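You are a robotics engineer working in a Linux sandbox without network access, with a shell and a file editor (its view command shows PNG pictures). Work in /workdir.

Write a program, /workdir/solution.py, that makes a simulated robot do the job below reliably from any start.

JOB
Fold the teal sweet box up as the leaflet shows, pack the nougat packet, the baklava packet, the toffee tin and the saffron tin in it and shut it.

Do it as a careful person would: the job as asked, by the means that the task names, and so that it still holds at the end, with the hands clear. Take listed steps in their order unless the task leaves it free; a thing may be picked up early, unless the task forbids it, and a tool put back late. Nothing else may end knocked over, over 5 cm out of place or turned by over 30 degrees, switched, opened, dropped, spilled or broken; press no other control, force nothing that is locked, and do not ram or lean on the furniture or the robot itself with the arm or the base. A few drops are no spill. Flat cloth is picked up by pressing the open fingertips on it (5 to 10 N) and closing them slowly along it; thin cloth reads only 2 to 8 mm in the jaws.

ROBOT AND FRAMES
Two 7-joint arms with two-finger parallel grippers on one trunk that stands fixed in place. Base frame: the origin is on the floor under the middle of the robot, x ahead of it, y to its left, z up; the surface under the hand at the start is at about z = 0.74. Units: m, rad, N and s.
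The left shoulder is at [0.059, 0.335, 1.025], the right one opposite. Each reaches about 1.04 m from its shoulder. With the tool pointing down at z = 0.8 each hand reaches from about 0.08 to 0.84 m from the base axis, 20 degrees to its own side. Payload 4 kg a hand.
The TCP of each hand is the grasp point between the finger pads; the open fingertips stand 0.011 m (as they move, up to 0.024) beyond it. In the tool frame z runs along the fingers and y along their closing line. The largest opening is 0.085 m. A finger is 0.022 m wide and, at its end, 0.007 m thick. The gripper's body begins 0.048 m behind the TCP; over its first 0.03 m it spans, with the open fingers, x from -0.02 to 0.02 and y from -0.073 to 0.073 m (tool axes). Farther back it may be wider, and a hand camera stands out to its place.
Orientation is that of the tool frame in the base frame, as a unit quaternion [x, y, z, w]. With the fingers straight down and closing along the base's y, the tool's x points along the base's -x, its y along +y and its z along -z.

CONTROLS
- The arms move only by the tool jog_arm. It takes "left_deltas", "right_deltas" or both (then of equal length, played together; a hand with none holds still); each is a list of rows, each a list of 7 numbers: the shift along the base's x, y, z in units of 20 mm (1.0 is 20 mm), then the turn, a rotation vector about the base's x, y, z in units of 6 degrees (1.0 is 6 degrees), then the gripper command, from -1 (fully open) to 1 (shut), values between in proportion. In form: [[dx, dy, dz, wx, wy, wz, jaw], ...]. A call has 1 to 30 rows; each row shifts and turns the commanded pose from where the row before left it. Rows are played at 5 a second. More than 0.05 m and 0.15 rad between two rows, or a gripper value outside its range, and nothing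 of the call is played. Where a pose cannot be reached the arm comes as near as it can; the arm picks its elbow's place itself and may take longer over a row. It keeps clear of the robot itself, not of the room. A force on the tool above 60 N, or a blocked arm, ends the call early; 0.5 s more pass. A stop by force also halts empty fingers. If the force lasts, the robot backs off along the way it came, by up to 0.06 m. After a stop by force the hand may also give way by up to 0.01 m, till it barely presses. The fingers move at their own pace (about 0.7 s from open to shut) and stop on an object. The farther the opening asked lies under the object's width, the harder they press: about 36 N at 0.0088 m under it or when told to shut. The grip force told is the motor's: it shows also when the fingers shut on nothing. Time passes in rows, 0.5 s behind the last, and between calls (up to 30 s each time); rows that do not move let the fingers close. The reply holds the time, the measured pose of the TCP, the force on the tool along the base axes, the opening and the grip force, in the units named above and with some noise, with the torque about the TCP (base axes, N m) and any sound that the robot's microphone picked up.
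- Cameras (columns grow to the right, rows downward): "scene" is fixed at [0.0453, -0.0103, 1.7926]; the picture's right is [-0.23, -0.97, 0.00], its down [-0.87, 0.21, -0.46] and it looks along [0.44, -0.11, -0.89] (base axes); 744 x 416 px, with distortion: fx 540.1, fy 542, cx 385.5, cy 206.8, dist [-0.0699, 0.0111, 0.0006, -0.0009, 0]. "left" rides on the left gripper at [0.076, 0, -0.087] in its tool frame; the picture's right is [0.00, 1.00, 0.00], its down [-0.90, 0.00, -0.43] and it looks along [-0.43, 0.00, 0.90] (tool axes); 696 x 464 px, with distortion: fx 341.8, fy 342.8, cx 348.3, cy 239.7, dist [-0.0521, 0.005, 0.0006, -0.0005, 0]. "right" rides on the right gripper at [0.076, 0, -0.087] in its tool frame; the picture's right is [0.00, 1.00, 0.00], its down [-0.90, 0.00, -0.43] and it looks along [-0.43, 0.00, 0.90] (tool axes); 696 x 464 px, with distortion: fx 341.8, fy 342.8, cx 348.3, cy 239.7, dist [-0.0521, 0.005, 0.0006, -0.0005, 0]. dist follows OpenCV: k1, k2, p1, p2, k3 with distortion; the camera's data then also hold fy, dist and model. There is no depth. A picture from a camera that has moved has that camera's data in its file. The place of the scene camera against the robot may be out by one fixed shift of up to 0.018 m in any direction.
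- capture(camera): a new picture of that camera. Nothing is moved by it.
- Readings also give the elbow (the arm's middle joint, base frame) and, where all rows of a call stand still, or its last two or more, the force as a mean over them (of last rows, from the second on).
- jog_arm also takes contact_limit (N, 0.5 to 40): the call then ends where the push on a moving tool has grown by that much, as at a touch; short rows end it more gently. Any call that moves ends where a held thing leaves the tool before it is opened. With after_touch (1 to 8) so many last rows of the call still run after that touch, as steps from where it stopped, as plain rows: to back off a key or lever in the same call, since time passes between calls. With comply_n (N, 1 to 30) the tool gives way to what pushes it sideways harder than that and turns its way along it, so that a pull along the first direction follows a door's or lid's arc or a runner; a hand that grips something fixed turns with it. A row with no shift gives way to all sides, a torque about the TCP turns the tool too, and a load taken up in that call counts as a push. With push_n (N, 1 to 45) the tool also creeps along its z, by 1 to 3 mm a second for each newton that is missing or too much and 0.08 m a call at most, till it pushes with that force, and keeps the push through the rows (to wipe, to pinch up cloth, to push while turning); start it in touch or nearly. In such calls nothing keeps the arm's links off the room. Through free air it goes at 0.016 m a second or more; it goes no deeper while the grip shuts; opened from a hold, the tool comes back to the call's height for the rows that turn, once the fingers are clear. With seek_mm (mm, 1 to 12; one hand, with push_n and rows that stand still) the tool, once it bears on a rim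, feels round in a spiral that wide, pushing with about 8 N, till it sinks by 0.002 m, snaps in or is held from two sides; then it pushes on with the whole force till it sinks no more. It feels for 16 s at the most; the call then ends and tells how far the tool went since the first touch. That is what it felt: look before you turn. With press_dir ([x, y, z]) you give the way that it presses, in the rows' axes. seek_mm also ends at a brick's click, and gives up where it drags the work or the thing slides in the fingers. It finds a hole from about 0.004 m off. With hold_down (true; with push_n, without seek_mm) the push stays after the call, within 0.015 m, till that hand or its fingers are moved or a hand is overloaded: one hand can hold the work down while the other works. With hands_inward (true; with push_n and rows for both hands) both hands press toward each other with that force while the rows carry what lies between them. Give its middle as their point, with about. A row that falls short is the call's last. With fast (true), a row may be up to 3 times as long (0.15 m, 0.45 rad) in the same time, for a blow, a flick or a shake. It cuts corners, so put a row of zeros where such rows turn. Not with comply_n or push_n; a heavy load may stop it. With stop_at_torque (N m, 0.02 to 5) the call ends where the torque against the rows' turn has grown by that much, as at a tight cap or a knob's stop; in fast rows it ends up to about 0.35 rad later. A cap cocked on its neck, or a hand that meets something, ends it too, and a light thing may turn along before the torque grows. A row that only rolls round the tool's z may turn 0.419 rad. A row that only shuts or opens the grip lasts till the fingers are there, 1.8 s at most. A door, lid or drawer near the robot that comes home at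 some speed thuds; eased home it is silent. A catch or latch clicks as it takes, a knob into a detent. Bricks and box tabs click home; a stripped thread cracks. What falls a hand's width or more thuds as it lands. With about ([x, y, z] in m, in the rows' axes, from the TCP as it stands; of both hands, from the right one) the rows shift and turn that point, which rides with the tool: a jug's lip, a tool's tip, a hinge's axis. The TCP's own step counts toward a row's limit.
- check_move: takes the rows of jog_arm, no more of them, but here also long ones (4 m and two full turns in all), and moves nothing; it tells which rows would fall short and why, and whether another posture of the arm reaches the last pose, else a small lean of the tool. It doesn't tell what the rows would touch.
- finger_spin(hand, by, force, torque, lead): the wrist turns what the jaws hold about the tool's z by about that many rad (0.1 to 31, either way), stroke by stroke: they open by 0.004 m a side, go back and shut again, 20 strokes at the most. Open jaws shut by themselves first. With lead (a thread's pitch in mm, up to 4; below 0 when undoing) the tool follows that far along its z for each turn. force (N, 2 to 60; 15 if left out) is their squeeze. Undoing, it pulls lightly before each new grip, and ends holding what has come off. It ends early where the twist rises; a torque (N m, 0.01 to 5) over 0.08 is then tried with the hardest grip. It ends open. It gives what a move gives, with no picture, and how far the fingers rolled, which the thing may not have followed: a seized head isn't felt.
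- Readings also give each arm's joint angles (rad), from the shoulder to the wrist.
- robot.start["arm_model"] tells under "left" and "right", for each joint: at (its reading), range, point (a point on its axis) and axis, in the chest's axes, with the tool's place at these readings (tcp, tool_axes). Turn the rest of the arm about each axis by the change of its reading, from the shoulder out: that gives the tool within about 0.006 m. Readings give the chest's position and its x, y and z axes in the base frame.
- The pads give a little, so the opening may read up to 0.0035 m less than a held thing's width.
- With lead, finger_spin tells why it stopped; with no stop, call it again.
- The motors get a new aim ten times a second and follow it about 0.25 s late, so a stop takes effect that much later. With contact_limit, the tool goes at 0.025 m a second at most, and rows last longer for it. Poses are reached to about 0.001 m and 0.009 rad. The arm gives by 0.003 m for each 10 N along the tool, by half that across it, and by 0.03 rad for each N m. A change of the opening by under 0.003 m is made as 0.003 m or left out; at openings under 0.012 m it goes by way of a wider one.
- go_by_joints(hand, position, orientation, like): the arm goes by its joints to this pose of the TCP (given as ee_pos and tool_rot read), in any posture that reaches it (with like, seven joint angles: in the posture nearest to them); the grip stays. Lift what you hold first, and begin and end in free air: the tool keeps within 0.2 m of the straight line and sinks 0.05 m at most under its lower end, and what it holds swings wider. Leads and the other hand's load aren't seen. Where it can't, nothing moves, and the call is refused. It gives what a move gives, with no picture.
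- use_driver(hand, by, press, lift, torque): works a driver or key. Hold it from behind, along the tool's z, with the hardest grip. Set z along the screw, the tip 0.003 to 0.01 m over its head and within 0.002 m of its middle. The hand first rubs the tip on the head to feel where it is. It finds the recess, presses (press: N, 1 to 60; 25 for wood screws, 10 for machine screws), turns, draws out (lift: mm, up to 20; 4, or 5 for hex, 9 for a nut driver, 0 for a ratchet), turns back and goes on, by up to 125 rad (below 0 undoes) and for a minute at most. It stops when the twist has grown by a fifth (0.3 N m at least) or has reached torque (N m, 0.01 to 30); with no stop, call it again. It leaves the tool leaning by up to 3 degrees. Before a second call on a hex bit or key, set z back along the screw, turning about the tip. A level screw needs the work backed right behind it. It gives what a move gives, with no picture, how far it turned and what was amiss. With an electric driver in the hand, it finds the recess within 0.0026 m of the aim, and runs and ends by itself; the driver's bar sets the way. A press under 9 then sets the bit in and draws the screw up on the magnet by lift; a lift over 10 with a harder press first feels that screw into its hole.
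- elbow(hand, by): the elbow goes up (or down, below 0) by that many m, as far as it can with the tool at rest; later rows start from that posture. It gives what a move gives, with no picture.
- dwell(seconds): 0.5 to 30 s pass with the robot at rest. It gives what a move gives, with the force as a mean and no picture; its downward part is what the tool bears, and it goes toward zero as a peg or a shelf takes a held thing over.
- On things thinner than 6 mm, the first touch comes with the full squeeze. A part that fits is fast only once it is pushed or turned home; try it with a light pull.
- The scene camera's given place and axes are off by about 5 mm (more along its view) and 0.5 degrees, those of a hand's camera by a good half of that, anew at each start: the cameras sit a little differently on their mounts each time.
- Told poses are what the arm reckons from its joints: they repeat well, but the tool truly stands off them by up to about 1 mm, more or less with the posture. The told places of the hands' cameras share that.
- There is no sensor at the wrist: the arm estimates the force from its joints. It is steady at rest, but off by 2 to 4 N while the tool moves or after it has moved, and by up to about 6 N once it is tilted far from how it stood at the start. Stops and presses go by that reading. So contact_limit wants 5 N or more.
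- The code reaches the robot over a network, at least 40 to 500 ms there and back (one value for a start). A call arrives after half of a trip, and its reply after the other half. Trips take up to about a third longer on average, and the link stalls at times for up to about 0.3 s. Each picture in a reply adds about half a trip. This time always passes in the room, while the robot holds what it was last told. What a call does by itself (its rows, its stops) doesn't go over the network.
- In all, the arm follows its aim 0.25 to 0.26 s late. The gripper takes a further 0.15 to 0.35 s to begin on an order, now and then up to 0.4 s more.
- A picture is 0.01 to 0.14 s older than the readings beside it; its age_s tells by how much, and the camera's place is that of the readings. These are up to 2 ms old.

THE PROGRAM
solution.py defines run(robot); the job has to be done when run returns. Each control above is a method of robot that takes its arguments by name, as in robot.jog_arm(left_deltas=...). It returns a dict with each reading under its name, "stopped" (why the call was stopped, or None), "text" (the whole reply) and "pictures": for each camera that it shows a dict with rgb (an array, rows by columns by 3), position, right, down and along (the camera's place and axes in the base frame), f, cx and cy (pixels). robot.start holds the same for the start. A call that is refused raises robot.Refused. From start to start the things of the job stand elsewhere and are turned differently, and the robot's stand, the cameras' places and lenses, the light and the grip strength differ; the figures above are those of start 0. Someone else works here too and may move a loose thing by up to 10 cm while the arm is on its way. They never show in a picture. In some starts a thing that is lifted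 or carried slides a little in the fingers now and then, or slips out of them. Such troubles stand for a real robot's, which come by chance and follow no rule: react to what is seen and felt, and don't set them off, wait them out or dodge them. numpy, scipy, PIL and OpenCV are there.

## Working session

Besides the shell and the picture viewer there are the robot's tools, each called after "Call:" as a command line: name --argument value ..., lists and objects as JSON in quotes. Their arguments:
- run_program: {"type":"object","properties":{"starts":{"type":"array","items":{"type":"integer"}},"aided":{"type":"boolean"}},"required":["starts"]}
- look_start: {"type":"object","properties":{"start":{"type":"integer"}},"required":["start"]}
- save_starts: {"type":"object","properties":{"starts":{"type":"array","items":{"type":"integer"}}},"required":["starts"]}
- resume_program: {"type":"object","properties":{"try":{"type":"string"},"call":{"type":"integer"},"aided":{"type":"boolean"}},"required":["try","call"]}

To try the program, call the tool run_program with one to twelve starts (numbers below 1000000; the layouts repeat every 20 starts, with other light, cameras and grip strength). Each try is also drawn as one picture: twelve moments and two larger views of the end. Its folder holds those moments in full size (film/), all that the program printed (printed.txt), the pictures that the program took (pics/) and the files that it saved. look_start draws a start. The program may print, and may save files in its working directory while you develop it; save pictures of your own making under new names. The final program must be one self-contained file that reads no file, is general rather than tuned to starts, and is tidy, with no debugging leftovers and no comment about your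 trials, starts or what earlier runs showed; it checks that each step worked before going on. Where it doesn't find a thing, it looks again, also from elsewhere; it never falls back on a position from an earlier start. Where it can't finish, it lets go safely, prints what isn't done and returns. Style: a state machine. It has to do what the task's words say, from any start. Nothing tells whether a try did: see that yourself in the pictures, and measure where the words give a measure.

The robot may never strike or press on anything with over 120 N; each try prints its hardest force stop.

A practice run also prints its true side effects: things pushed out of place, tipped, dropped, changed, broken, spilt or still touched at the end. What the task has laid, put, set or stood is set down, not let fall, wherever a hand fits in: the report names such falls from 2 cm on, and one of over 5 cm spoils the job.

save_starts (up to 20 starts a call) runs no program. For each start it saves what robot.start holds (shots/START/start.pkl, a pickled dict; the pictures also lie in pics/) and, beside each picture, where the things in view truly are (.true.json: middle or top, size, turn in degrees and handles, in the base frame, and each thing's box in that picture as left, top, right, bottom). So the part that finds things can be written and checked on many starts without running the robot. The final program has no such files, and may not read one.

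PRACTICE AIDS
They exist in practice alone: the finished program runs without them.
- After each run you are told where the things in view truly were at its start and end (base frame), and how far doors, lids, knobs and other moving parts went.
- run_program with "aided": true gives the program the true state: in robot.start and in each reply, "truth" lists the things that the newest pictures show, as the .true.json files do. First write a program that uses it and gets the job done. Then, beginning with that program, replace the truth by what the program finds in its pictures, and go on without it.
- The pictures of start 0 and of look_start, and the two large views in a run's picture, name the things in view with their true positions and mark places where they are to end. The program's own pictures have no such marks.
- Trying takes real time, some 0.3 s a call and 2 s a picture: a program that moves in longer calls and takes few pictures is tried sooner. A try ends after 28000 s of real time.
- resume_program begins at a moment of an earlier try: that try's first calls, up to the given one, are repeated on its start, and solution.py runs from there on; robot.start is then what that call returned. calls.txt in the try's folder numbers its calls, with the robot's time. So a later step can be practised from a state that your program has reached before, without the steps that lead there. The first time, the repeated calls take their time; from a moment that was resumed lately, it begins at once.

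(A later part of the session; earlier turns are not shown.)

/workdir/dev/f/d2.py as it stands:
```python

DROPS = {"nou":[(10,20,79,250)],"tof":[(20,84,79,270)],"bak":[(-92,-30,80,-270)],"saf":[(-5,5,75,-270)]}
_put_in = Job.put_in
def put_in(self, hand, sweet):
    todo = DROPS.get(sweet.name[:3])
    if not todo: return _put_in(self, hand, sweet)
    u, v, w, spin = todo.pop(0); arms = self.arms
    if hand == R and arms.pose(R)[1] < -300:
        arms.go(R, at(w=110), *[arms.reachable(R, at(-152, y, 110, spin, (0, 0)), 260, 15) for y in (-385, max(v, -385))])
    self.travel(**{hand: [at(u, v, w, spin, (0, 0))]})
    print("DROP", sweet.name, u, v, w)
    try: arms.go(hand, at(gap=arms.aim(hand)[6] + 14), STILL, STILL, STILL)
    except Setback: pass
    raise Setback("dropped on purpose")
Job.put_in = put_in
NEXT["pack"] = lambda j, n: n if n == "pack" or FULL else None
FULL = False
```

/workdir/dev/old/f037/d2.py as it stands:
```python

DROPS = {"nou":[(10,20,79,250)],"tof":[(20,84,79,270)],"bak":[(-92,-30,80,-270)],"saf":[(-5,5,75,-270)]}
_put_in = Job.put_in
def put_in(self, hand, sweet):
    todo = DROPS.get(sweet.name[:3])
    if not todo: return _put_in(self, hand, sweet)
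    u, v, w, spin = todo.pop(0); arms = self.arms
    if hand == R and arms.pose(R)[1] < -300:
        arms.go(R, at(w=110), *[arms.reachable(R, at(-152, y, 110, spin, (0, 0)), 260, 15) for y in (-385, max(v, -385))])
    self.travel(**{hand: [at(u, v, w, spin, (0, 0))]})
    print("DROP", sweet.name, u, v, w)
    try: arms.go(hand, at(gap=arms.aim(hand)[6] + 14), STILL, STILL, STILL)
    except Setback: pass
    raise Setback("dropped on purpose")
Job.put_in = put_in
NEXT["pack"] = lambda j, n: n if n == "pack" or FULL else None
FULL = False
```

```bash
cat /tmp/bash_jobs.1000/5be67fe0c774/stdout | tail -40; cat /tmp/bash_jobs.1000/5be67fe0c774/stderr | tail; cd /workdir/dev; wc -l f/*.py; cat mkf.sh dt.sh
```

```text
close nou 51 miss [] fits [0.39 0.42 0.51 0.52 0.52] err 2.8 bad [(0.41, 0.04, 160.0), (0.42, 0.17, 10.0), (0.48, 0.07, 41.0)]
close tof 50 miss [] fits [0.55 0.57 0.57 0.58 0.58] err 3.4 bad []
close bak 45 miss [('49', 229)] fits [0.55 0.61 0.61 0.61 0.61] err 2.6 bad [(0.46, 0.05, 35.0), (0.47, 0.1, 30.0), (0.54, 0.09, 33.0)]
close saf 57 miss [] fits [0.48 0.49 0.5  0.5  0.51] err 4.5 bad []
tray nou 35 miss [('46', 237), ('46', 255)] fits [0.56 0.56 0.57 0.57 0.58] err 4.1 bad [(0.48, 0.06, 378.0), (0.51, 0.11, 9.0), (0.52, 0.05, 9.0)]
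tray tof 24 miss [] fits [0.57 0.58 0.59 0.59 0.61] err 3.4 bad [(0.22, 0.09, 15.0), (0.23, 0.1, 15.0), (0.25, 0.09, 15.0)]
tray bak 22 miss [] fits [0.61 0.67 0.67 0.67 0.68] err 2.6 bad [(0.41, 0.08, 44.0), (0.43, 0.5, 32.0), (0.43, 0.5, 33.0)]
tray saf 21 miss [] fits [0.54 0.56 0.57 0.57 0.58] err 2.3 bad [(0.27, 0.27, 14.0), (0.28, 0.31, 27.0), (0.29, 0.27, 30.0)]
wide nou 88 miss [('43', 49), ('45', 177), ('46', 144), ('46', 176), ('46', 203), ('46', 230)] fits [0.39 0.4  0.4  0.41 0.45] err 6.1 bad [(0.48, 0.13, 787.0), (0.5, 0.17, 317.0), (0.53, 0.13, 277.0)
wide tof 89 miss [('40', 197), ('46', 144), ('49', 154), ('51', 49), ('65', 144), ('66', 49)] fits [0.39 0.41 0.43 0.44 0.46] err 4.1 bad [(0.19, 0.04, 319.0), (0.26, 0.2, 20.0), (0.32, 0.35, 11.0)]
wide bak 75 miss [('40', 49), ('43', 49), ('46', 49), ('46', 144), ('49', 59), ('49', 226)] fits [0.36 0.48 0.5  0.51 0.52] err 8.8 bad [(0.51, 0.22, 765.0), (0.52, 0.04, 865.0), (0.52, 0.09, 604.0)]
wide saf 91 miss [('40', 49), ('43', 49), ('43', 281), ('46', 49), ('49', 260), ('51', 49)] fits [0.29 0.35 0.36 0.38 0.42] err 6.7 bad [(0.14, 0.08, 69.0), (0.16, 0.09, 102.0), (0.28, 0.13, 24.0)]

close nou 51 miss [] fits [0.39 0.42 0.51 0.52 0.52] err 2.8 bad [(0.4, 0.05, 154.0), (0.42, 0.14, 9.0), (0.5, 0.06, 10.0)]
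close tof 50 miss [] fits [0.54 0.57 0.57 0.58 0.58] err 3.4 bad [(0.27, 0.13, 11.0), (0.29, 0.11, 10.0), (0.3, 0.11, 9.0)]
close bak 45 miss [('49', 229)] fits [0.55 0.61 0.61 0.61 0.61] err 2.7 bad [(0.39, 0.09, 27.0), (0.41, 0.09, 33.0), (0.41, 0.14, 26.0)]
close saf 57 miss [] fits [0.48 0.49 0.5  0.5  0.51] err 4.5 bad []
tray nou 35 miss [('46', 237), ('46', 255)] fits [0.56 0.56 0.57 0.58 0.58] err 4.1 bad [(0.48, 0.06, 378.0), (0.51, 0.06, 9.0), (0.55, 0.05, 9.0)]
tray tof 24 miss [] fits [0.57 0.58 0.59 0.59 0.61] err 3.4 bad [(0.23, 0.08, 13.0), (0.24, 0.06, 13.0), (0.26, 0.11, 15.0)]
tray bak 22 miss [] fits [0.61 0.66 0.67 0.67 0.68] err 2.9 bad [(0.36, 0.05, 31.0), (0.42, 0.49, 33.0), (0.42, 0.5, 32.0)]
tray saf 21 miss [] fits [0.54 0.56 0.57 0.58 0.58] err 2.3 bad [(0.24, 0.25, 29.0), (0.27, 0.14, 30.0), (0.27, 0.25, 31.0)]
wide nou 88 miss [('43', 49), ('45', 49), ('45', 177), ('46', 144), ('46', 176), ('46', 203)] fits [0.31 0.4  0.4  0.45 0.45] err 8.8 bad [(0.48, 0.14, 788.0), (0.51, 0.21, 317.0), (0.53, 0.15, 277.0)
wide tof 89 miss [('40', 197), ('46', 144), ('49', 154), ('51', 49), ('64', 49), ('65', 144)] fits [0.26 0.39 0.41 0.43 0.44] err 6.3 bad [(0.25, 0.23, 15.0), (0.26, 0.22, 17.0), (0.29, 0.33, 22.0)]
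wide bak 75 miss [('40', 49), ('43', 49), ('46', 49), ('46', 144), ('49', 59), ('49', 226)] fits [0.48 0.5  0.5  0.52 0.53] err 4.4 bad [(0.51, 0.24, 765.0), (0.52, 0.04, 867.0), (0.55, 0.06, 857.0)]
wide saf 91 miss [('40', 49), ('43', 49), ('43', 281), ('46', 49), ('49', 260), ('51', 49)] fits [0.36 0.37 0.38 0.39 0.42] err 6.1 bad [(0.14, 0.08, 69.0), (0.15, 0.09, 95.0), (0.26, 0.13, 20.0)]
[(array([13.9, 68.5, 32. ]), 0.28)] [20.7 71.9 28.7]
[(array([25.9, 76.7, 32. ]), 0.26)] [21.5 72.1 28.7]
[(array([13.6, 76.5, 32. ]), 0.33)] [20.5 71.9 28.7]
[(array([18. , 72.5, 32. ]), 0.25)] [20.9 71.5 28.7]
   69 f/a_base.py
  210 f/b_arms.py
  348 f/c_box.py
   17 f/d2.py
  130 f/d_sweets.py
   17 f/drop.py
  693 f/e_job.py
   99 f/h.py
    8 f/r.py
 1591 total
#!/bin/bash
cd /workdir/dev/f; cat a_base.py b_arms.py c_box.py d_sweets.py e_job.py "$@" > /workdir/solution.py
#!/bin/bash
cd /workdir/dev; sed "s/{DROPS}/$1/; s/FULL = False/FULL = ${2:-False}/" f/drop.py > f/d2.py; ./mkf.sh h.py r.py d2.py
```

```bash
cd /workdir/dev; cat f/a_base.py f/b_arms.py
```

```text
"""Folds the teal sweet box, packs the four sweets in it and shuts it.

Lengths are in mm and angles in degrees. The box frame has its origin under the
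middle of the box's base: u points away from the robot, v toward the box's front
wall (the robot's left) and w up. A hand's pose is the array
[u, v, w, spin, lean_u, lean_v, gap] and refers to the tip of the shut fingers.
"""
import re

import cv2
import numpy as np
from scipy.spatial.transform import Rotation

L, R = HANDS = ("left", "right")
SIGN = {L: 1, R: -1}
SHOULDER = {L: np.array([59.0, 335, 1025]), R: np.array([59.0, -335, 1025])}
UP = np.array([0, 0, 1.0])
DOWN = np.diag([-1.0, 1.0, -1.0])
TIP = 24.5      # from the TCP to the tip of the shut fingers
WRIST = 334     # from that tip to the wrist
CARD = 3.0      # thickness of the card
KEEP = np.nan   # leaves a value of a pose as it is


def sind(a):
    return np.sin(np.radians(a))


def cosd(a):
    return np.cos(np.radians(a))


def turn(rotvec):
    return cv2.Rodrigues(np.radians(np.array(rotvec, float)))[0]


def at(u=KEEP, v=KEEP, w=KEEP, spin=KEEP, lean=(KEEP, KEEP), gap=KEEP):
    return np.array([u, v, w, spin, *lean, gap], float)


def shift(u=0, v=0, w=0, gap=0):
    return at(u, v, w, 0, (0, 0), gap)


STILL = at()


def attitude(pose):
    return turn([-pose[5], pose[4], 0]) @ turn([0, 0, pose[3]]) @ DOWN


class Frame:
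    """A level frame, given by its place and its turn in the base frame."""

    def __init__(self, x, y, z, yaw):
        self.origin, self.yaw, self.axes = np.array([x, y, z], float), yaw, turn([0, 0, yaw])

    def point(self, p):
        return np.asarray(p, float) @ self.axes.T + self.origin

    def local(self, p):
        return (np.asarray(p, float) - self.origin) @ self.axes

    def to_base(self, q):
        return at(*self.point(q[:3]), q[3] + self.yaw, self.axes[:2, :2] @ q[4:6], q[6])

    def from_base(self, q):
        return at(*self.local(q[:3]), q[3] - self.yaw, q[4:6] @ self.axes[:2, :2], q[6])


class Setback(Exception):
    """A step that didn't work out; resume names the state to go on with, if not the same."""

    def __init__(self, why, resume=None):
        super().__init__(why)
        self.resume = resume


# --------------------------------------------------------------- moving the arms

class Arms:
    """Moves both hands through poses of the box frame."""

    def __init__(self, robot):
        self.robot, self.readings = robot, robot.start
        self.frame = Frame(0, 0, 0, 0)
        self.clicks = 0
        self.carried = None   # the hand that holds a sweet, and where it took it
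        self.aims = {}
        for hand in HANDS:
            spin = SIGN[hand] * np.degrees(2.5 - self.readings[hand + "_joint angles"][6])
            self.aims[hand] = at(spin=spin, gap=min(self.readings[hand + "_finger_gap"] * 1000, 85))
            self.sync(hand)

    def call(self, control, **arguments):
        try:
            self.readings = control(**arguments)
        except self.robot.Refused as refusal:
            raise Setback(f"the robot refused: {refusal}")
        self.clicks += self.readings["text"].count("click")

    def measured(self, hand):
        """The hand's pose in the base frame."""
        axes = Rotation.from_quat(self.readings[hand + "_tool_rot"]).as_matrix()
        back = -axes[:, 2]
        aside = np.hypot(*back[:2])
        lean = back[:2] / max(aside, 1e-9) * np.degrees(np.arctan2(aside, back[2]))
        spun = turn([-lean[1], lean[0], 0]).T @ axes @ DOWN
        spin = np.degrees(np.arctan2(spun[1, 0], spun[0, 0]))
        spin += 360 * np.round((self.aims[hand][3] - spin) / 360)
        tip = np.array(self.readings[hand + "_ee_pos"]) * 1000 - TIP * back
        return at(*tip, spin, lean, self.readings[hand + "_finger_gap"] * 1000)

    def sync(self, hand):
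        self.aims[hand][:6] = self.measured(hand)[:6]

    def pose(self, hand):
        return self.frame.from_base(self.measured(hand))

    def aim(self, hand):
        return self.frame.from_base(self.aims[hand])

    def give(self, hand):
        """How far a load holds the tip off its aim."""
        return self.pose(hand)[:3] - self.aim(hand)[:3]

    def gap(self, hand):
        return self.readings[hand + "_finger_gap"] * 1000

    @staticmethod
    def row(start, end):
        before, after = attitude(start), attitude(end)
        travel = end[:3] - start[:3] - TIP * (after - before)[:, 2]
        rotation = np.degrees(Rotation.from_matrix(after @ before.T).as_rotvec())
        return [float(x) for x in (*(travel / 20), *(rotation / 6), np.clip(1 - end[6] / 42.5, -1, 1))]

    def spread(self, ways, step, swing, jaw):
        """The hands' poses row by row; step, swing and jaw limit a row's shift, turn and change of gap."""
        poses = {hand: [self.aim(hand)] for hand in ways}
        for i in range(max(map(len, ways.values()))):
            goals, rows = {}, 1
            for hand, way in ways.items():
                goal = way[i] if i < len(way) else STILL
                goals[hand] = np.where(np.isnan(goal), poses[hand][-1], goal)
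                change = goals[hand] - poses[hand][-1]
                spin, tilt = abs(change[3]), np.hypot(*change[4:6])
                need = max((np.linalg.norm(change[:3]) + 0.43 * tilt) / step,
                           (np.hypot(spin, tilt) + 0.4 * min(spin, tilt)) / swing, abs(change[6]) / jaw)
                rows = max(rows, int(np.ceil(need - 1e-6)))
            for hand, goal in goals.items():
                poses[hand] += list(np.linspace(poses[hand][-1], goal, rows + 1)[1:])
        return poses

    def move(self, left=(), right=(), step=44, swing=8, jaw=99, **options):
        """Plays the hands' waypoints in step with each other."""
        poses = self.spread({hand: way for hand, way in zip(HANDS, (left, right)) if len(way)}, step, swing, jaw)
        for i in range(0, max(map(len, poses.values())) - 1, 30):
            parts = {hand: [self.frame.to_base(pose) for pose in way[i:i + 31]] for hand, way in poses.items()}
            deltas = {hand + "_deltas": list(map(self.row, part, part[1:])) for hand, part in parts.items()}
            self.call(self.robot.jog_arm, **deltas, **options)
            self.aims.update({hand: part[-1] for hand, part in parts.items()})
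            stopped, aims = self.readings["stopped"], {hand: self.aim(hand) for hand in HANDS}
            if not stopped and "out of reach" not in self.readings["text"]:
                continue
            for hand in HANDS if stopped else poses:
                self.sync(hand)
            if stopped and "contact_limit" in options:
                return
            let_go = re.search(r"row (\d+).*held thing left", stopped or "")
            if let_go and not self.carried:
                # Shut fingers that only push a panel count as holding it, so the rest is played on.
                rest = {hand: poses.get(hand, [])[i + max(int(let_go[1]), 1):] or [aims[hand]] for hand in HANDS}
                return self.move(**rest, step=step, swing=swing, **options)
            raise Setback(stopped or "a pose is out of reach")

    def go(self, hand, *way, **options):
        self.move(**{hand: way}, **options)

    def raise_elbows(self, *hands):
        """With the elbows up, the arms keep clear of each other over the box."""
        for hand in hands:
            self.call(self.robot.elbow, hand=hand, by=0.3)
            self.sync(hand)

    def stretch(self, hand, pose):
        """The distance from the shoulder to the wrist at that pose."""
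        pose = self.frame.to_base(at(*pose[:3], 0, pose[4:6], 0))
        return np.linalg.norm(pose[:3] - WRIST * attitude(pose)[:, 2] - SHOULDER[hand])

    def reachable(self, hand, pose, least=300, most_lean=0):
        """The pose, leant toward or away from the robot as far as its reach asks."""
        pose = pose.copy()
        while self.stretch(hand, pose) > 720 and pose[4] > -40:
            pose[4] -= 1
        while self.stretch(hand, pose) < least and pose[4] < most_lean:
            pose[4] += 1
        return pose

    def leant_aside(self, hand, pose, most_lean):
        """The pose, leant toward the hand's own side as far as its reach asks."""
        pose = pose.copy()
        while self.stretch(hand, pose) > 712 and SIGN[hand] * pose[5] < most_lean:
            pose[5] += SIGN[hand]
        return pose

    def compliance(self, hand, pose):
        """How many mm the tip gives for each N on it."""
        dx, dy = (self.frame.point(pose[:3]) - SHOULDER[hand])[:2] / 1000
        return np.array([[0.58, 0, 0.5 * dx], [0, 0.58, 0.4 * dy], [0.5 * dx, 0.4 * dy, 0.3 + dx * dx + dy * dy]])

    def loaded(self, hand, pose, force):
        """The aim that leaves the tip at pose under this force on it."""
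        return pose - shift(*self.compliance(hand, pose) @ force)


def jaws(u, v, w, spin, lean, gap):
    """The pose that has the open fingertips on either side of (u, v, w)."""
    pose = at(u, v, w, spin, lean, gap)
    pose[:3] += attitude(pose)[:, 2] * (57.1 - np.sqrt(57.1 ** 2 - max(gap / 2 - 4.9, 0) ** 2))
    return pose


def standing(u, v, floor, spin, lean, gap):
    """The jaws about (u, v), with their lowest corner just off the floor."""
    x, y, _ = np.abs(attitude(at(spin=spin, lean=lean))[2])
    return jaws(u, v, floor + 2.5 + 11 * x + (gap / 2 + 7) * y, spin, lean, gap)


def room(pose, points):
    """How near the fingers, the body or the camera of a hand that comes down to that pose get to the points."""
    x, y, z = ((points - pose[:3]) @ attitude(pose)).T
    parts = ((0, 11, pose[6] / 2 + 5, 5, 0), (0, 25, 0, 73, 60), (60, 55, 0, 40, 75))
    gaps = [(abs(x - mid_x) - half_x, abs(abs(y) - mid_y) - half_y, z + back) for mid_x, half_x, mid_y, half_y, back in parts]
    return np.linalg.norm(np.maximum(gaps, 0), axis=1).min()


class Hold:
    """A shut hand that presses a panel on the mat, leaning away from the other hand."""

    def __init__(self, arms, hand, u, v, lean=24, force=32):
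        self.arms, self.hand = arms, hand
        self.pose = arms.reachable(hand, at(u, v, 0, SIGN[hand] * 270, (-8, SIGN[hand] * lean), 0), 480, 8)
        self.pose[2] = CARD + 11 * sind(lean) + 6 * abs(sind(self.pose[4]))
        self.force = min(force, 25 / arms.compliance(hand, self.pose)[2, 2])

    def above(self, w):
        return self.pose + shift(w=w)

    def against(self, push=(0, 0)):
        return self.arms.loaded(self.hand, self.pose, np.array([*push, self.force]))


class Edge:
    """Poses of a fingertip that works on the free edge of a panel, length from its crease."""

    def __init__(self, arms, hand, crease, out, length, spin, half=11, overhang=1):
        self.arms, self.hand, self.length, self.spin = arms, hand, length, spin
        self.out, self.crease = np.array([*out, 0], float), np.array([*crease, 0], float)
        landing = self.crease + self.out * (length + half + 6)
        self.lean = arms.reachable(hand, at(*landing, spin, -self.out[:2] * overhang))[4:6]
        tilt = -np.dot(self.lean, out)
        self.half = half * cosd(tilt) + CARD * np.tan(np.radians(tilt))
        self.crease[2] = half * sind(tilt)

    def at(self, distance, w, gap=0):
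        """The finger with its leading face that far outside the crease."""
        return at(*(self.crease + self.out * (distance + self.half) + UP * w), self.spin, self.lean, gap)

    def arc(self, angle, push, down=0):
        """The finger pushing along the panel at that angle, so that friction carries the edge."""
        along, across = self.out * cosd(angle) + UP * sind(angle), UP * cosd(angle) - self.out * sind(angle)
        pose = self.at(self.length * cosd(angle), self.length * sind(angle))
        return self.arms.loaded(self.hand, pose, push * along - min(2, angle / 6) * across + down * UP)

    def rocked(self, pose, twist, roll):
        """The pose with the fingers a little apart, twisted so that one of them bears, and rolled along the edge."""
        change = at(*(self.out * 19 * abs(sind(twist)) + UP * roll / 3), twist, np.cross(UP, self.out)[:2] * roll, 24)
        return pose + change
```

```bash
cd /workdir/dev; cat f/e_job.py | sed -n 1,360p
```

```text
# ----------------------------------------------------------------------- the job

CAMERAS = ("scene", L, R)
LOCKED = {"front wall": 89.4, "wall top": 90, "inner wall": 89.3, "near side": 89.2, "far side": 89.2,
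          "near front ear": 89.6, "far front ear": 89.6}
BACK_CREASE = np.array([-91.8, CARD / 2])   # v and w of the back wall's crease
LID_CREASE = np.array([-91.8, 49.4])        # and of the lid's, with the back wall upright
LID_LENGTH, WALL = 173, 47.9
LOOKOUTS = (((50, 330), (50, -440)), ((-90, 390), (-90, -500)), ((130, 390), (130, -500)), ((0, 20), (-150, -300)))


def heading(angle):
    """The way (v, w) at that angle from the upright, toward the box's front."""
    return np.array([sind(angle), cosd(angle)])


class Job:
    """The state machine: each state does one step, checks it and returns the next state."""

    STEPS = {
        "survey": "finding the box",
        "near_side": "folding the near side up",
        "far_side": "folding the far side up",
        "front_ears": "folding the front ears in",
        "inner_wall": "creasing the inner wall",
        "front_wall": "creasing the front wall",
        "roll_over": "rolling the front wall over the ears",
        "lock": "locking the inner wall",
        "back_ears": "folding the back ears in",
        "near_wing": "folding the near wing",
        "far_wing": "folding the far wing",
        "flap": "folding the lid's flap",
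        "lift_lid": "lifting the lid off the mat",
        "back_wall": "raising the back wall",
        "pack": "packing the sweets",
        "tuck": "closing the lid and tucking its flap in",
        "press_home": "pressing the lid home",
    }

    def __init__(self, robot):
        self.robot, self.arms, self.box = robot, Arms(robot), Box()
        self.sweets = [Sweet(name) for name in SWEETS]
        self.unpacked = list(self.sweets)
        self.balances = {}
        self.folding = {}     # the crease angles that the step in hand should leave
        self.home = None      # where the box was first seen: the sweets lie to either side of it
        self.setbacks = dict.fromkeys(self.STEPS, 0)
        self.state = "survey"

    def run(self):
        while self.state:
            try:
                self.state = getattr(self, self.state)()
            except Setback as setback:
                print(f"Setback in {self.STEPS[self.state]}: {setback}")
                self.setbacks[self.state] += 1
                self.back_off()
                if self.setbacks[self.state] > (8 if self.state == "pack" else 4):
                    steps = list(self.STEPS)
                    print("Not done: " + ", ".join(self.STEPS[step] for step in steps[steps.index(self.state):]))
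                    return
                self.state = setback.resume or self.state
        print("The box is folded, packed and shut.")

    # Looking and getting about

    def view(self, camera, reply):
        view = View(camera, reply["pictures"][camera], limbs(self.arms.readings, camera))
        view.mount(self.box.state[MOUNT[camera]])
        view.balance = self.balances.get(camera, view.balance)
        return view

    def views(self, cameras=CAMERAS):
        return [self.view(camera, self.robot.capture(camera=camera)) for camera in cameras]

    def look(self, expected=None, cameras=CAMERAS):
        """Follows the box in new pictures, and returns them."""
        views = self.views(cameras)
        if not self.box.follow(views, expected or {}):
            raise Setback("the box isn't seen well")
        self.arms.frame = self.box.frame
        return views

    def check_fold(self, least, resume=None):
        """Sees that the creases in hand have stayed bent, together by least degrees or more."""
        self.look(self.folding)
        names, self.folding = list(self.folding), {}
        if sum(self.box[name] for name in names) < least:
            raise Setback(f"the {names[0]} didn't stay folded", resume)

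    def travel(self, **ways):
        """Lifts the hands clear of the box and takes them along these ways; the shorter way waits for the longer."""
        arms, plans = self.arms, {}
        for hand, way in ways.items():
            here = at(*arms.pose(hand)[:4], arms.pose(hand)[4:6])
            height = max(self.box.height_along([here, *way]) + 28, 75)
            across = [at(*pose[:2], max(pose[2], height), pose[3], pose[4:6], pose[6]) for pose in (here, *way)]
            plans[hand] = [here] + [arms.reachable(hand, pose, 0) for pose in across]
        count = max(map(len, plans.values()))
        arms.move(**{hand: plan[:2] + [STILL] * (count - len(plan)) + plan[2:] + [ways[hand][-1], STILL]
                     for hand, plan in plans.items()})
        for hand in ways:
            arms.sync(hand)

    def approach(self, **ways):
        """Travels, and makes sure that the box is still where it was."""
        self.travel(**ways)
        before = self.box.state[:4].copy()
        views = self.look()
        if np.abs((self.box.state[:4] - before) * (1, 1, 0, 3)).max() > 12:
            raise Setback("the box has moved")
        return views

    def back_off(self):
        """Puts back what is carried, lets go of the box and draws both hands clear of it."""
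        arms = self.arms
        for _ in range(2):
            try:
                if self.arms.carried:
                    (hand, pose), self.arms.carried = self.arms.carried, None
                    if self.holds(hand):
                        self.travel(**{hand: [arms.frame.from_base(pose) + shift(w=45)]})
                        self.feel_down(hand, arms.frame.from_base(pose))
                        self.let_go(hand)
                ways = {}
                for hand in HANDS:
                    here = arms.pose(hand)
                    gap = min(here[6] + 18, 85) if here[6] > arms.aim(hand)[6] + 1.5 else KEEP
                    back = here[:3] - attitude(here)[:, 2] * max(0, min(90, 200 - here[2]))
                    ways[hand] = [at(*here[:3]), at(gap=gap), STILL, STILL, STILL, at(*back)]
                arms.move(**ways)
                self.look(self.folding)
                return
            except Setback as setback:
                print(f"While backing off: {setback}")

    def spot(self, sweet, views):
        return sweet.find(views, self.home.point([-10, -60, 0]), (252, 600), self.box.state[2] - 2)

    def clear_lane(self, views, v_range, lanes):
        """The first of these u at which no sweet lies in a finger's way over that range of v."""
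        rims = [self.box.frame.local(sweet.rim()) for sweet in self.sweets if self.spot(sweet, views) or sweet.place is not None]
        rims = np.vstack([np.full((1, 3), 1e3), *rims])
        along = np.maximum(np.maximum(v_range[0] - rims[:, 1], rims[:, 1] - v_range[1]), 0)
        return max(lanes, key=lambda u: min(np.hypot(rims[:, 0] - u, along).min(), 28))

    # Folding a panel that lies flat

    def stroke(self, edge, hold, steps):
        """Plays (pose, push) steps, with the holding hand bearing against the push."""
        self.arms.move(**{edge.hand: [pose for pose, _ in steps],
                          hold.hand: [hold.against(-0.55 * push * edge.out[:2]) for _, push in steps]})

    def land(self, edge, hold, gap):
        """Presses the box down and feels for the mat just outside the edge."""
        arms, outside = self.arms, edge.length + 6
        doubt = min(2 * np.sqrt(self.box.covariance[2, 2]), 5)
        arms.move(**{edge.hand: [edge.at(outside, 9 + doubt, gap), edge.at(outside, -4 - doubt, gap), STILL],
                     hold.hand: [hold.above(0), hold.against()]}, step=12)
        floor = arms.pose(edge.hand)[2] - edge.crease[2]
        if doubt and abs(floor) < 2 + 2 * doubt:
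            self.box.take_height(self.box.state[2] + floor + 0.7)
            self.look()
            self.box.end_calibration()
            floor = arms.pose(edge.hand)[2] - edge.crease[2]
        if floor > 2:
            raise Setback("the finger didn't reach the mat")
        edge.crease[2] += floor

    def break_crease(self, edge, hold, push):
        """Lifts the edge by friction: the two fingertips take turns, so that one gets a grip low on it."""
        self.land(edge, hold, 24)
        steps = [(0, 0, 6, -4, 0), (0, push / 2, 6, -4, 0), (0, push, 5, -4, 0), (0, push, 0, -4, 3)]
        steps += [(0, push, 0, -4, 6)] * 2 + [(0, push, 0, 4, 6)] * 2
        steps += [(a, push * min(1, 1.45 - a / 40), 0, 4, 6) for a in (3, 6, 9, 12, 15, 18, 21, 25, 30, 35)]
        self.stroke(edge, hold, [(edge.rocked(edge.arc(a, force, down), twist, roll), force * cosd(a))
                                 for a, force, down, twist, roll in steps])
        if self.arms.give(edge.hand) @ edge.out < 2.5:
            raise Setback("the finger slipped off the edge")

    def fold_panel(self, name, edge, hold, push, over, rest, via=()):
        """Folds a panel up and on along the (distance, w) points of over, and sees that it rests at about rest."""
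        length, scale = edge.length, edge.length / 47
        if self.box[name] > rest - 13:
            return
        self.approach(**{edge.hand: [*via, edge.at(length + 6, 30, 24)], hold.hand: [hold.above(20)]})
        self.folding = {name: rest}
        if self.box[name] < 25:
            self.break_crease(edge, hold, push)
        else:
            self.land(edge, hold, 24)
        back = [edge.at(length + 5, 31 * scale, 24), edge.at(length + 9, 12), STILL, STILL, STILL, STILL,
                edge.at(length + 5, 2), edge.at(length - 3, 2)]
        up = [edge.at(38 * scale, 3)] + [edge.at(d * scale, w * scale) for d, w in ((35, 9), (30, 16), (20, 23), (3, 27))]
        self.arms.move(**{edge.hand: back + up + [edge.at(*point) for point in over],
                          hold.hand: [hold.against()] * len(back) + [hold.against(-4 * edge.out[:2])]})
        self.check_fold(rest - 13)

    def fold_side(self, name, s, via=()):
        edge = Edge(self.arms, L, (s * 96.5, 18), (s, 0), 47, 180)
        over = [(-13, 26), (-24, 25), (-24, 25), (-3, 45), (16, 85)]
        self.fold_panel(name, edge, Hold(self.arms, R, -40 * s, -12), 20 - 2 * s, over, 60, via)

    def fold_wing(self, name, s, via):
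        edge = Edge(self.arms, R, (s * 92, -258), (s, 0), 40, -180)
        over = [(-11, 22), (-22, 18), (-28, 10), (-31, 0), (-31, 0), (-20, 22), (-3, 38), (10, 80)]
        self.fold_panel(name, edge, Hold(self.arms, L, -50 * s, -228), 19.5 - 1.5 * s, over, 90, via)

    # The states

    def survey(self):
        arms, box, again = self.arms, self.box, self.setbacks["survey"]
        views = self.views() if again else [self.view(camera, self.robot.start) for camera in CAMERAS]
        box.search(views, 330, (0,))
        box.follow(views, {})
        arms.frame = self.home = box.frame
        arms.move(left=[arms.reachable(L, at(0, 130 + 40 * again, 250, 180, (0, 0), 0)), STILL],
                  right=[arms.reachable(R, at(0, -260 - 40 * again, 250, -180, (0, 0), 0)), STILL], swing=16, fast=True)
        for view in self.look():
            balance = box.grey_balance(view)
            if balance is not None:
                self.balances[view.name] = balance
        self.travel(left=[at(-100, 170, 170, 180, (0, 0), 0)], right=[Hold(arms, R, 40, -12).above(110) + shift(v=-60)])
        arms.raise_elbows(*HANDS)
        self.look()
        return "near_side"

    def near_side(self):
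        self.fold_side("near side", -1)
        return "far_side"

    def far_side(self):
        self.fold_side("far side", 1, [at(-100, 70, 85, 180, (0, 0), 0), at(0, 90, 95, 180, (0, 0), 0)])
        return "front_ears"

    def front_ears(self):
        arms = self.arms

        def finger(s, angle):
            off = np.interp(angle, (140, 172), (12, 7))
            u = 100 - 42 * sind(angle) + off * cosd(angle) + 14 * max(0, 1 - angle / 30)
            v = 88 + 42 * cosd(angle) + off * sind(angle)
            lean = (s * 12 * cosd(angle), 16 + 4 * sind(angle))
            return arms.reachable(L, at(s * u, v, 9 + 8 * sind(angle), 180 + 0.45 * s * angle, lean, 0))
        hold = Hold(arms, R, -40, -12)
        for s, name in ((1, "far front ear"), (-1, "near front ear")):
            if self.box[name] > 55:
                continue
            start = arms.reachable(L, finger(s, 0) + shift(u=8 * s))
            self.travel(left=[start + shift(w=45)], right=[hold.above(8)])
            self.folding = {name: 88}
            arms.move(left=[start, *[finger(s, a) for a in (0, 20, 45, 70, 95, 120, 145, 160, 172)], STILL],
                      right=[hold.against()], step=30)
            arms.go(L, *[finger(s, a) for a in (140, 110, 80)], at(v=120, w=85, spin=180 + 20 * s))
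            self.check_fold(55)
        return "inner_wall"

    def front_lane(self, views):
        return self.clear_lane(views, (195, 235), (-10, 10, -30, 30, -48, 48))

    def leaning(self, u, lean_u, *points):
        """Poses of the left finger, back toward the front wall, from (v, w, lean_v) points."""
        return [self.arms.reachable(L, at(u, v, w, 180, (lean_u, lean), 0)) for v, w, lean in points]

    def inner_wall(self):
        arms = self.arms
        if self.box["wall top"] + self.box["inner wall"] > 45:
            return "front_wall"
        self.travel(left=[arms.reachable(L, at(0, 200, 130, 180, (0, 0), 0))])
        u = self.front_lane(self.look())
        edge, hold = Edge(arms, L, (u, 143), (0, 1), 50, 180, 6, 5), Hold(arms, R, u, 8)
        self.approach(left=[edge.at(56, 30)], right=[hold.above(20)])
        self.folding = {"inner wall": 32, "wall top": 32}
        self.land(edge, hold, 0)
        steps = [(0, 0, 5), (0, 6, 5), (0, 12, 3)] + [(a, 12, 0) for a in (4, 8, 12, 16, 20, 27, 32, 40, 46)] + [(53, 9, 0), (60, 7, 0)]
        self.stroke(edge, hold, [(edge.arc(*step), step[1] * cosd(step[0])) for step in steps])
        if arms.give(L) @ edge.out < 2.5:
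            raise Setback("the finger slipped off the edge")
        arms.move(left=[edge.at(16, 43), *self.leaning(u, 0, (185, 44, 5), (206, 24, 18), (206, 7, 30))], right=[hold.against()])
        arms.go(L, *self.leaning(u, 0, (196, 6, 30), (192, 9, 30), (187, 15, 30), (179, 22, 30), (164, 28, 30),
                                 (146, 31, 30), (133, 29, 30), (124, 24, 30)), step=20)
        arms.go(L, *self.leaning(u, 0, (146, 33, 30), (172, 40, 30), (184, 56, 28), (178, 80, 27)))
        self.check_fold(35)
        return "front_wall"

    def front_wall(self):
        arms = self.arms
        u = np.clip(arms.pose(R)[0], -30, 30)
        hold = Hold(arms, R, u, 8)

        def grip(wall, slope, along=20, gap=0):
            """The jaws on the inner wall, with the front wall at that angle."""
            v, w = (91.5, CARD / 2) + 48.2 * np.array([cosd(wall), sind(wall)]) + along * np.array([cosd(slope), sind(slope)])
            return arms.reachable(L, jaws(u, v, w, 180, (0, 90 - slope), gap))
        wall = max(self.box["front wall"], 0)
        slope = 63 + wall * 0.7
        self.travel(left=[grip(wall, slope, 76, 44)], right=[hold.above(8)])
        arms.move(left=[grip(wall, slope, 22, 44)], right=[hold.against()])
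        arms.go(L, grip(wall, slope, 20, 8), grip(wall, slope), STILL, STILL, jaw=14)
        self.check_pinch(L, "the inner wall")
        self.folding = {"front wall": 33}
        pull = [grip(*angles) for angles in ((12, 68), (24, 75), (36, 82), (50, 88), (62, 92), (74, 95)) if angles[0] > wall]
        arms.go(L, *pull, STILL, grip(52, 92), grip(32, 88), grip(32, 88, gap=26), STILL, STILL, grip(32, 88, 70, 26))
        self.check_fold(20)
        return "roll_over"

    def check_pinch(self, hand, what):
        if not 1.5 < self.arms.gap(hand) < 6:
            raise Setback(f"the fingers missed {what}")

    def side_grip(self, s, v):
        """The right hand's pose on a side wall that stands upright."""
        return self.arms.leant_aside(R, at(s * 96.5, v, 18, -270, (0, -20), 0), 40)

    def roll_over(self):
        """The left finger rolls the front wall over the ears, while the right hand stands each side upright in turn."""
        arms = self.arms

        def around(s, pose):
            return standing(s * 119, pose[1], CARD + 1, pose[3], pose[4:6], 57)

        def pinch(s, pose, press):
            arms.go(R, around(s, pose) + shift(v=-24, w=78), around(s, pose), around(s, pose) + shift(u=-11 * s, w=13))
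            arms.go(R, pose + shift(u=2 * s, gap=9), pose, STILL, STILL, arms.loaded(R, pose, press * UP), jaw=12)
            self.check_pinch(R, "the side wall")

        def release(pose):
            arms.go(R, pose, pose + shift(gap=22), STILL, STILL, pose + shift(0, -15, 65, 22))
        near, far = self.side_grip(-1, -20), self.side_grip(1, -55)
        self.travel(left=self.leaning(35, 4, (180, 75, 25)), right=[around(-1, near) + shift(v=-24, w=78)])
        arms.raise_elbows(*HANDS)
        self.look()
        arms.go(L, *self.leaning(35, 4, (168, 34, 33), (166, 32, 33)))
        pinch(-1, near, 10)
        arms.go(L, *self.leaning(35, 4, (146, 30, 35), (135, 38, 35), (121, 47, 35), (105, 55, 34), (88, 62, 31)), step=18)
        arms.go(L, *self.leaning(35, 4, (70, 64, 25), (58, 62, 20), (53, 59, 18)), step=14)
        release(near)
        pinch(1, far, 0)
        arms.go(L, *self.leaning(35, 4, (51, 50, 18), (49, 40, 18)), step=8)
        release(far)
        self.folding = {name: self.box[name] for name in LOCKED}
        self.look(dict(LOCKED, **{"wall top": 65, "inner wall": 40}))
        return "lock"

    def lock(self):
        """The left jaws bite the doubled wall together, and the right finger presses its tabs into their slots."""
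        arms, clicks = self.arms, self.arms.clicks
        lean_u = arms.reachable(L, at(55, 75, 15, 180, (12, 0)))[4]

        def bite(inner, outer, w, lean=0):
            return jaws(55, (inner + outer) / 2, w + 11 * abs(sind(lean_u)), 180, (lean_u, lean), outer - inner)

        def finger(v, w, lean=(-10, -20)):
            return arms.reachable(R, at(-54, v, w, -270, lean, 0))
        hold, top = Hold(arms, R, -38, 5, force=20), finger(88, 59, (-20, -18))
        try:
            arms.move(left=[at(lean=(max(lean_u, 4), 22))],
                      right=[at(0, -70, 100, gap=0), finger(10, 85), finger(46, 62), finger(47, 38)])
            arms.go(L, at(35, 50, 52), at(50, 72, 80, 180, (lean_u, 8)), bite(44, 99, 75), STILL, STILL, bite(44, 99, 54), bite(44, 98, 40))
```

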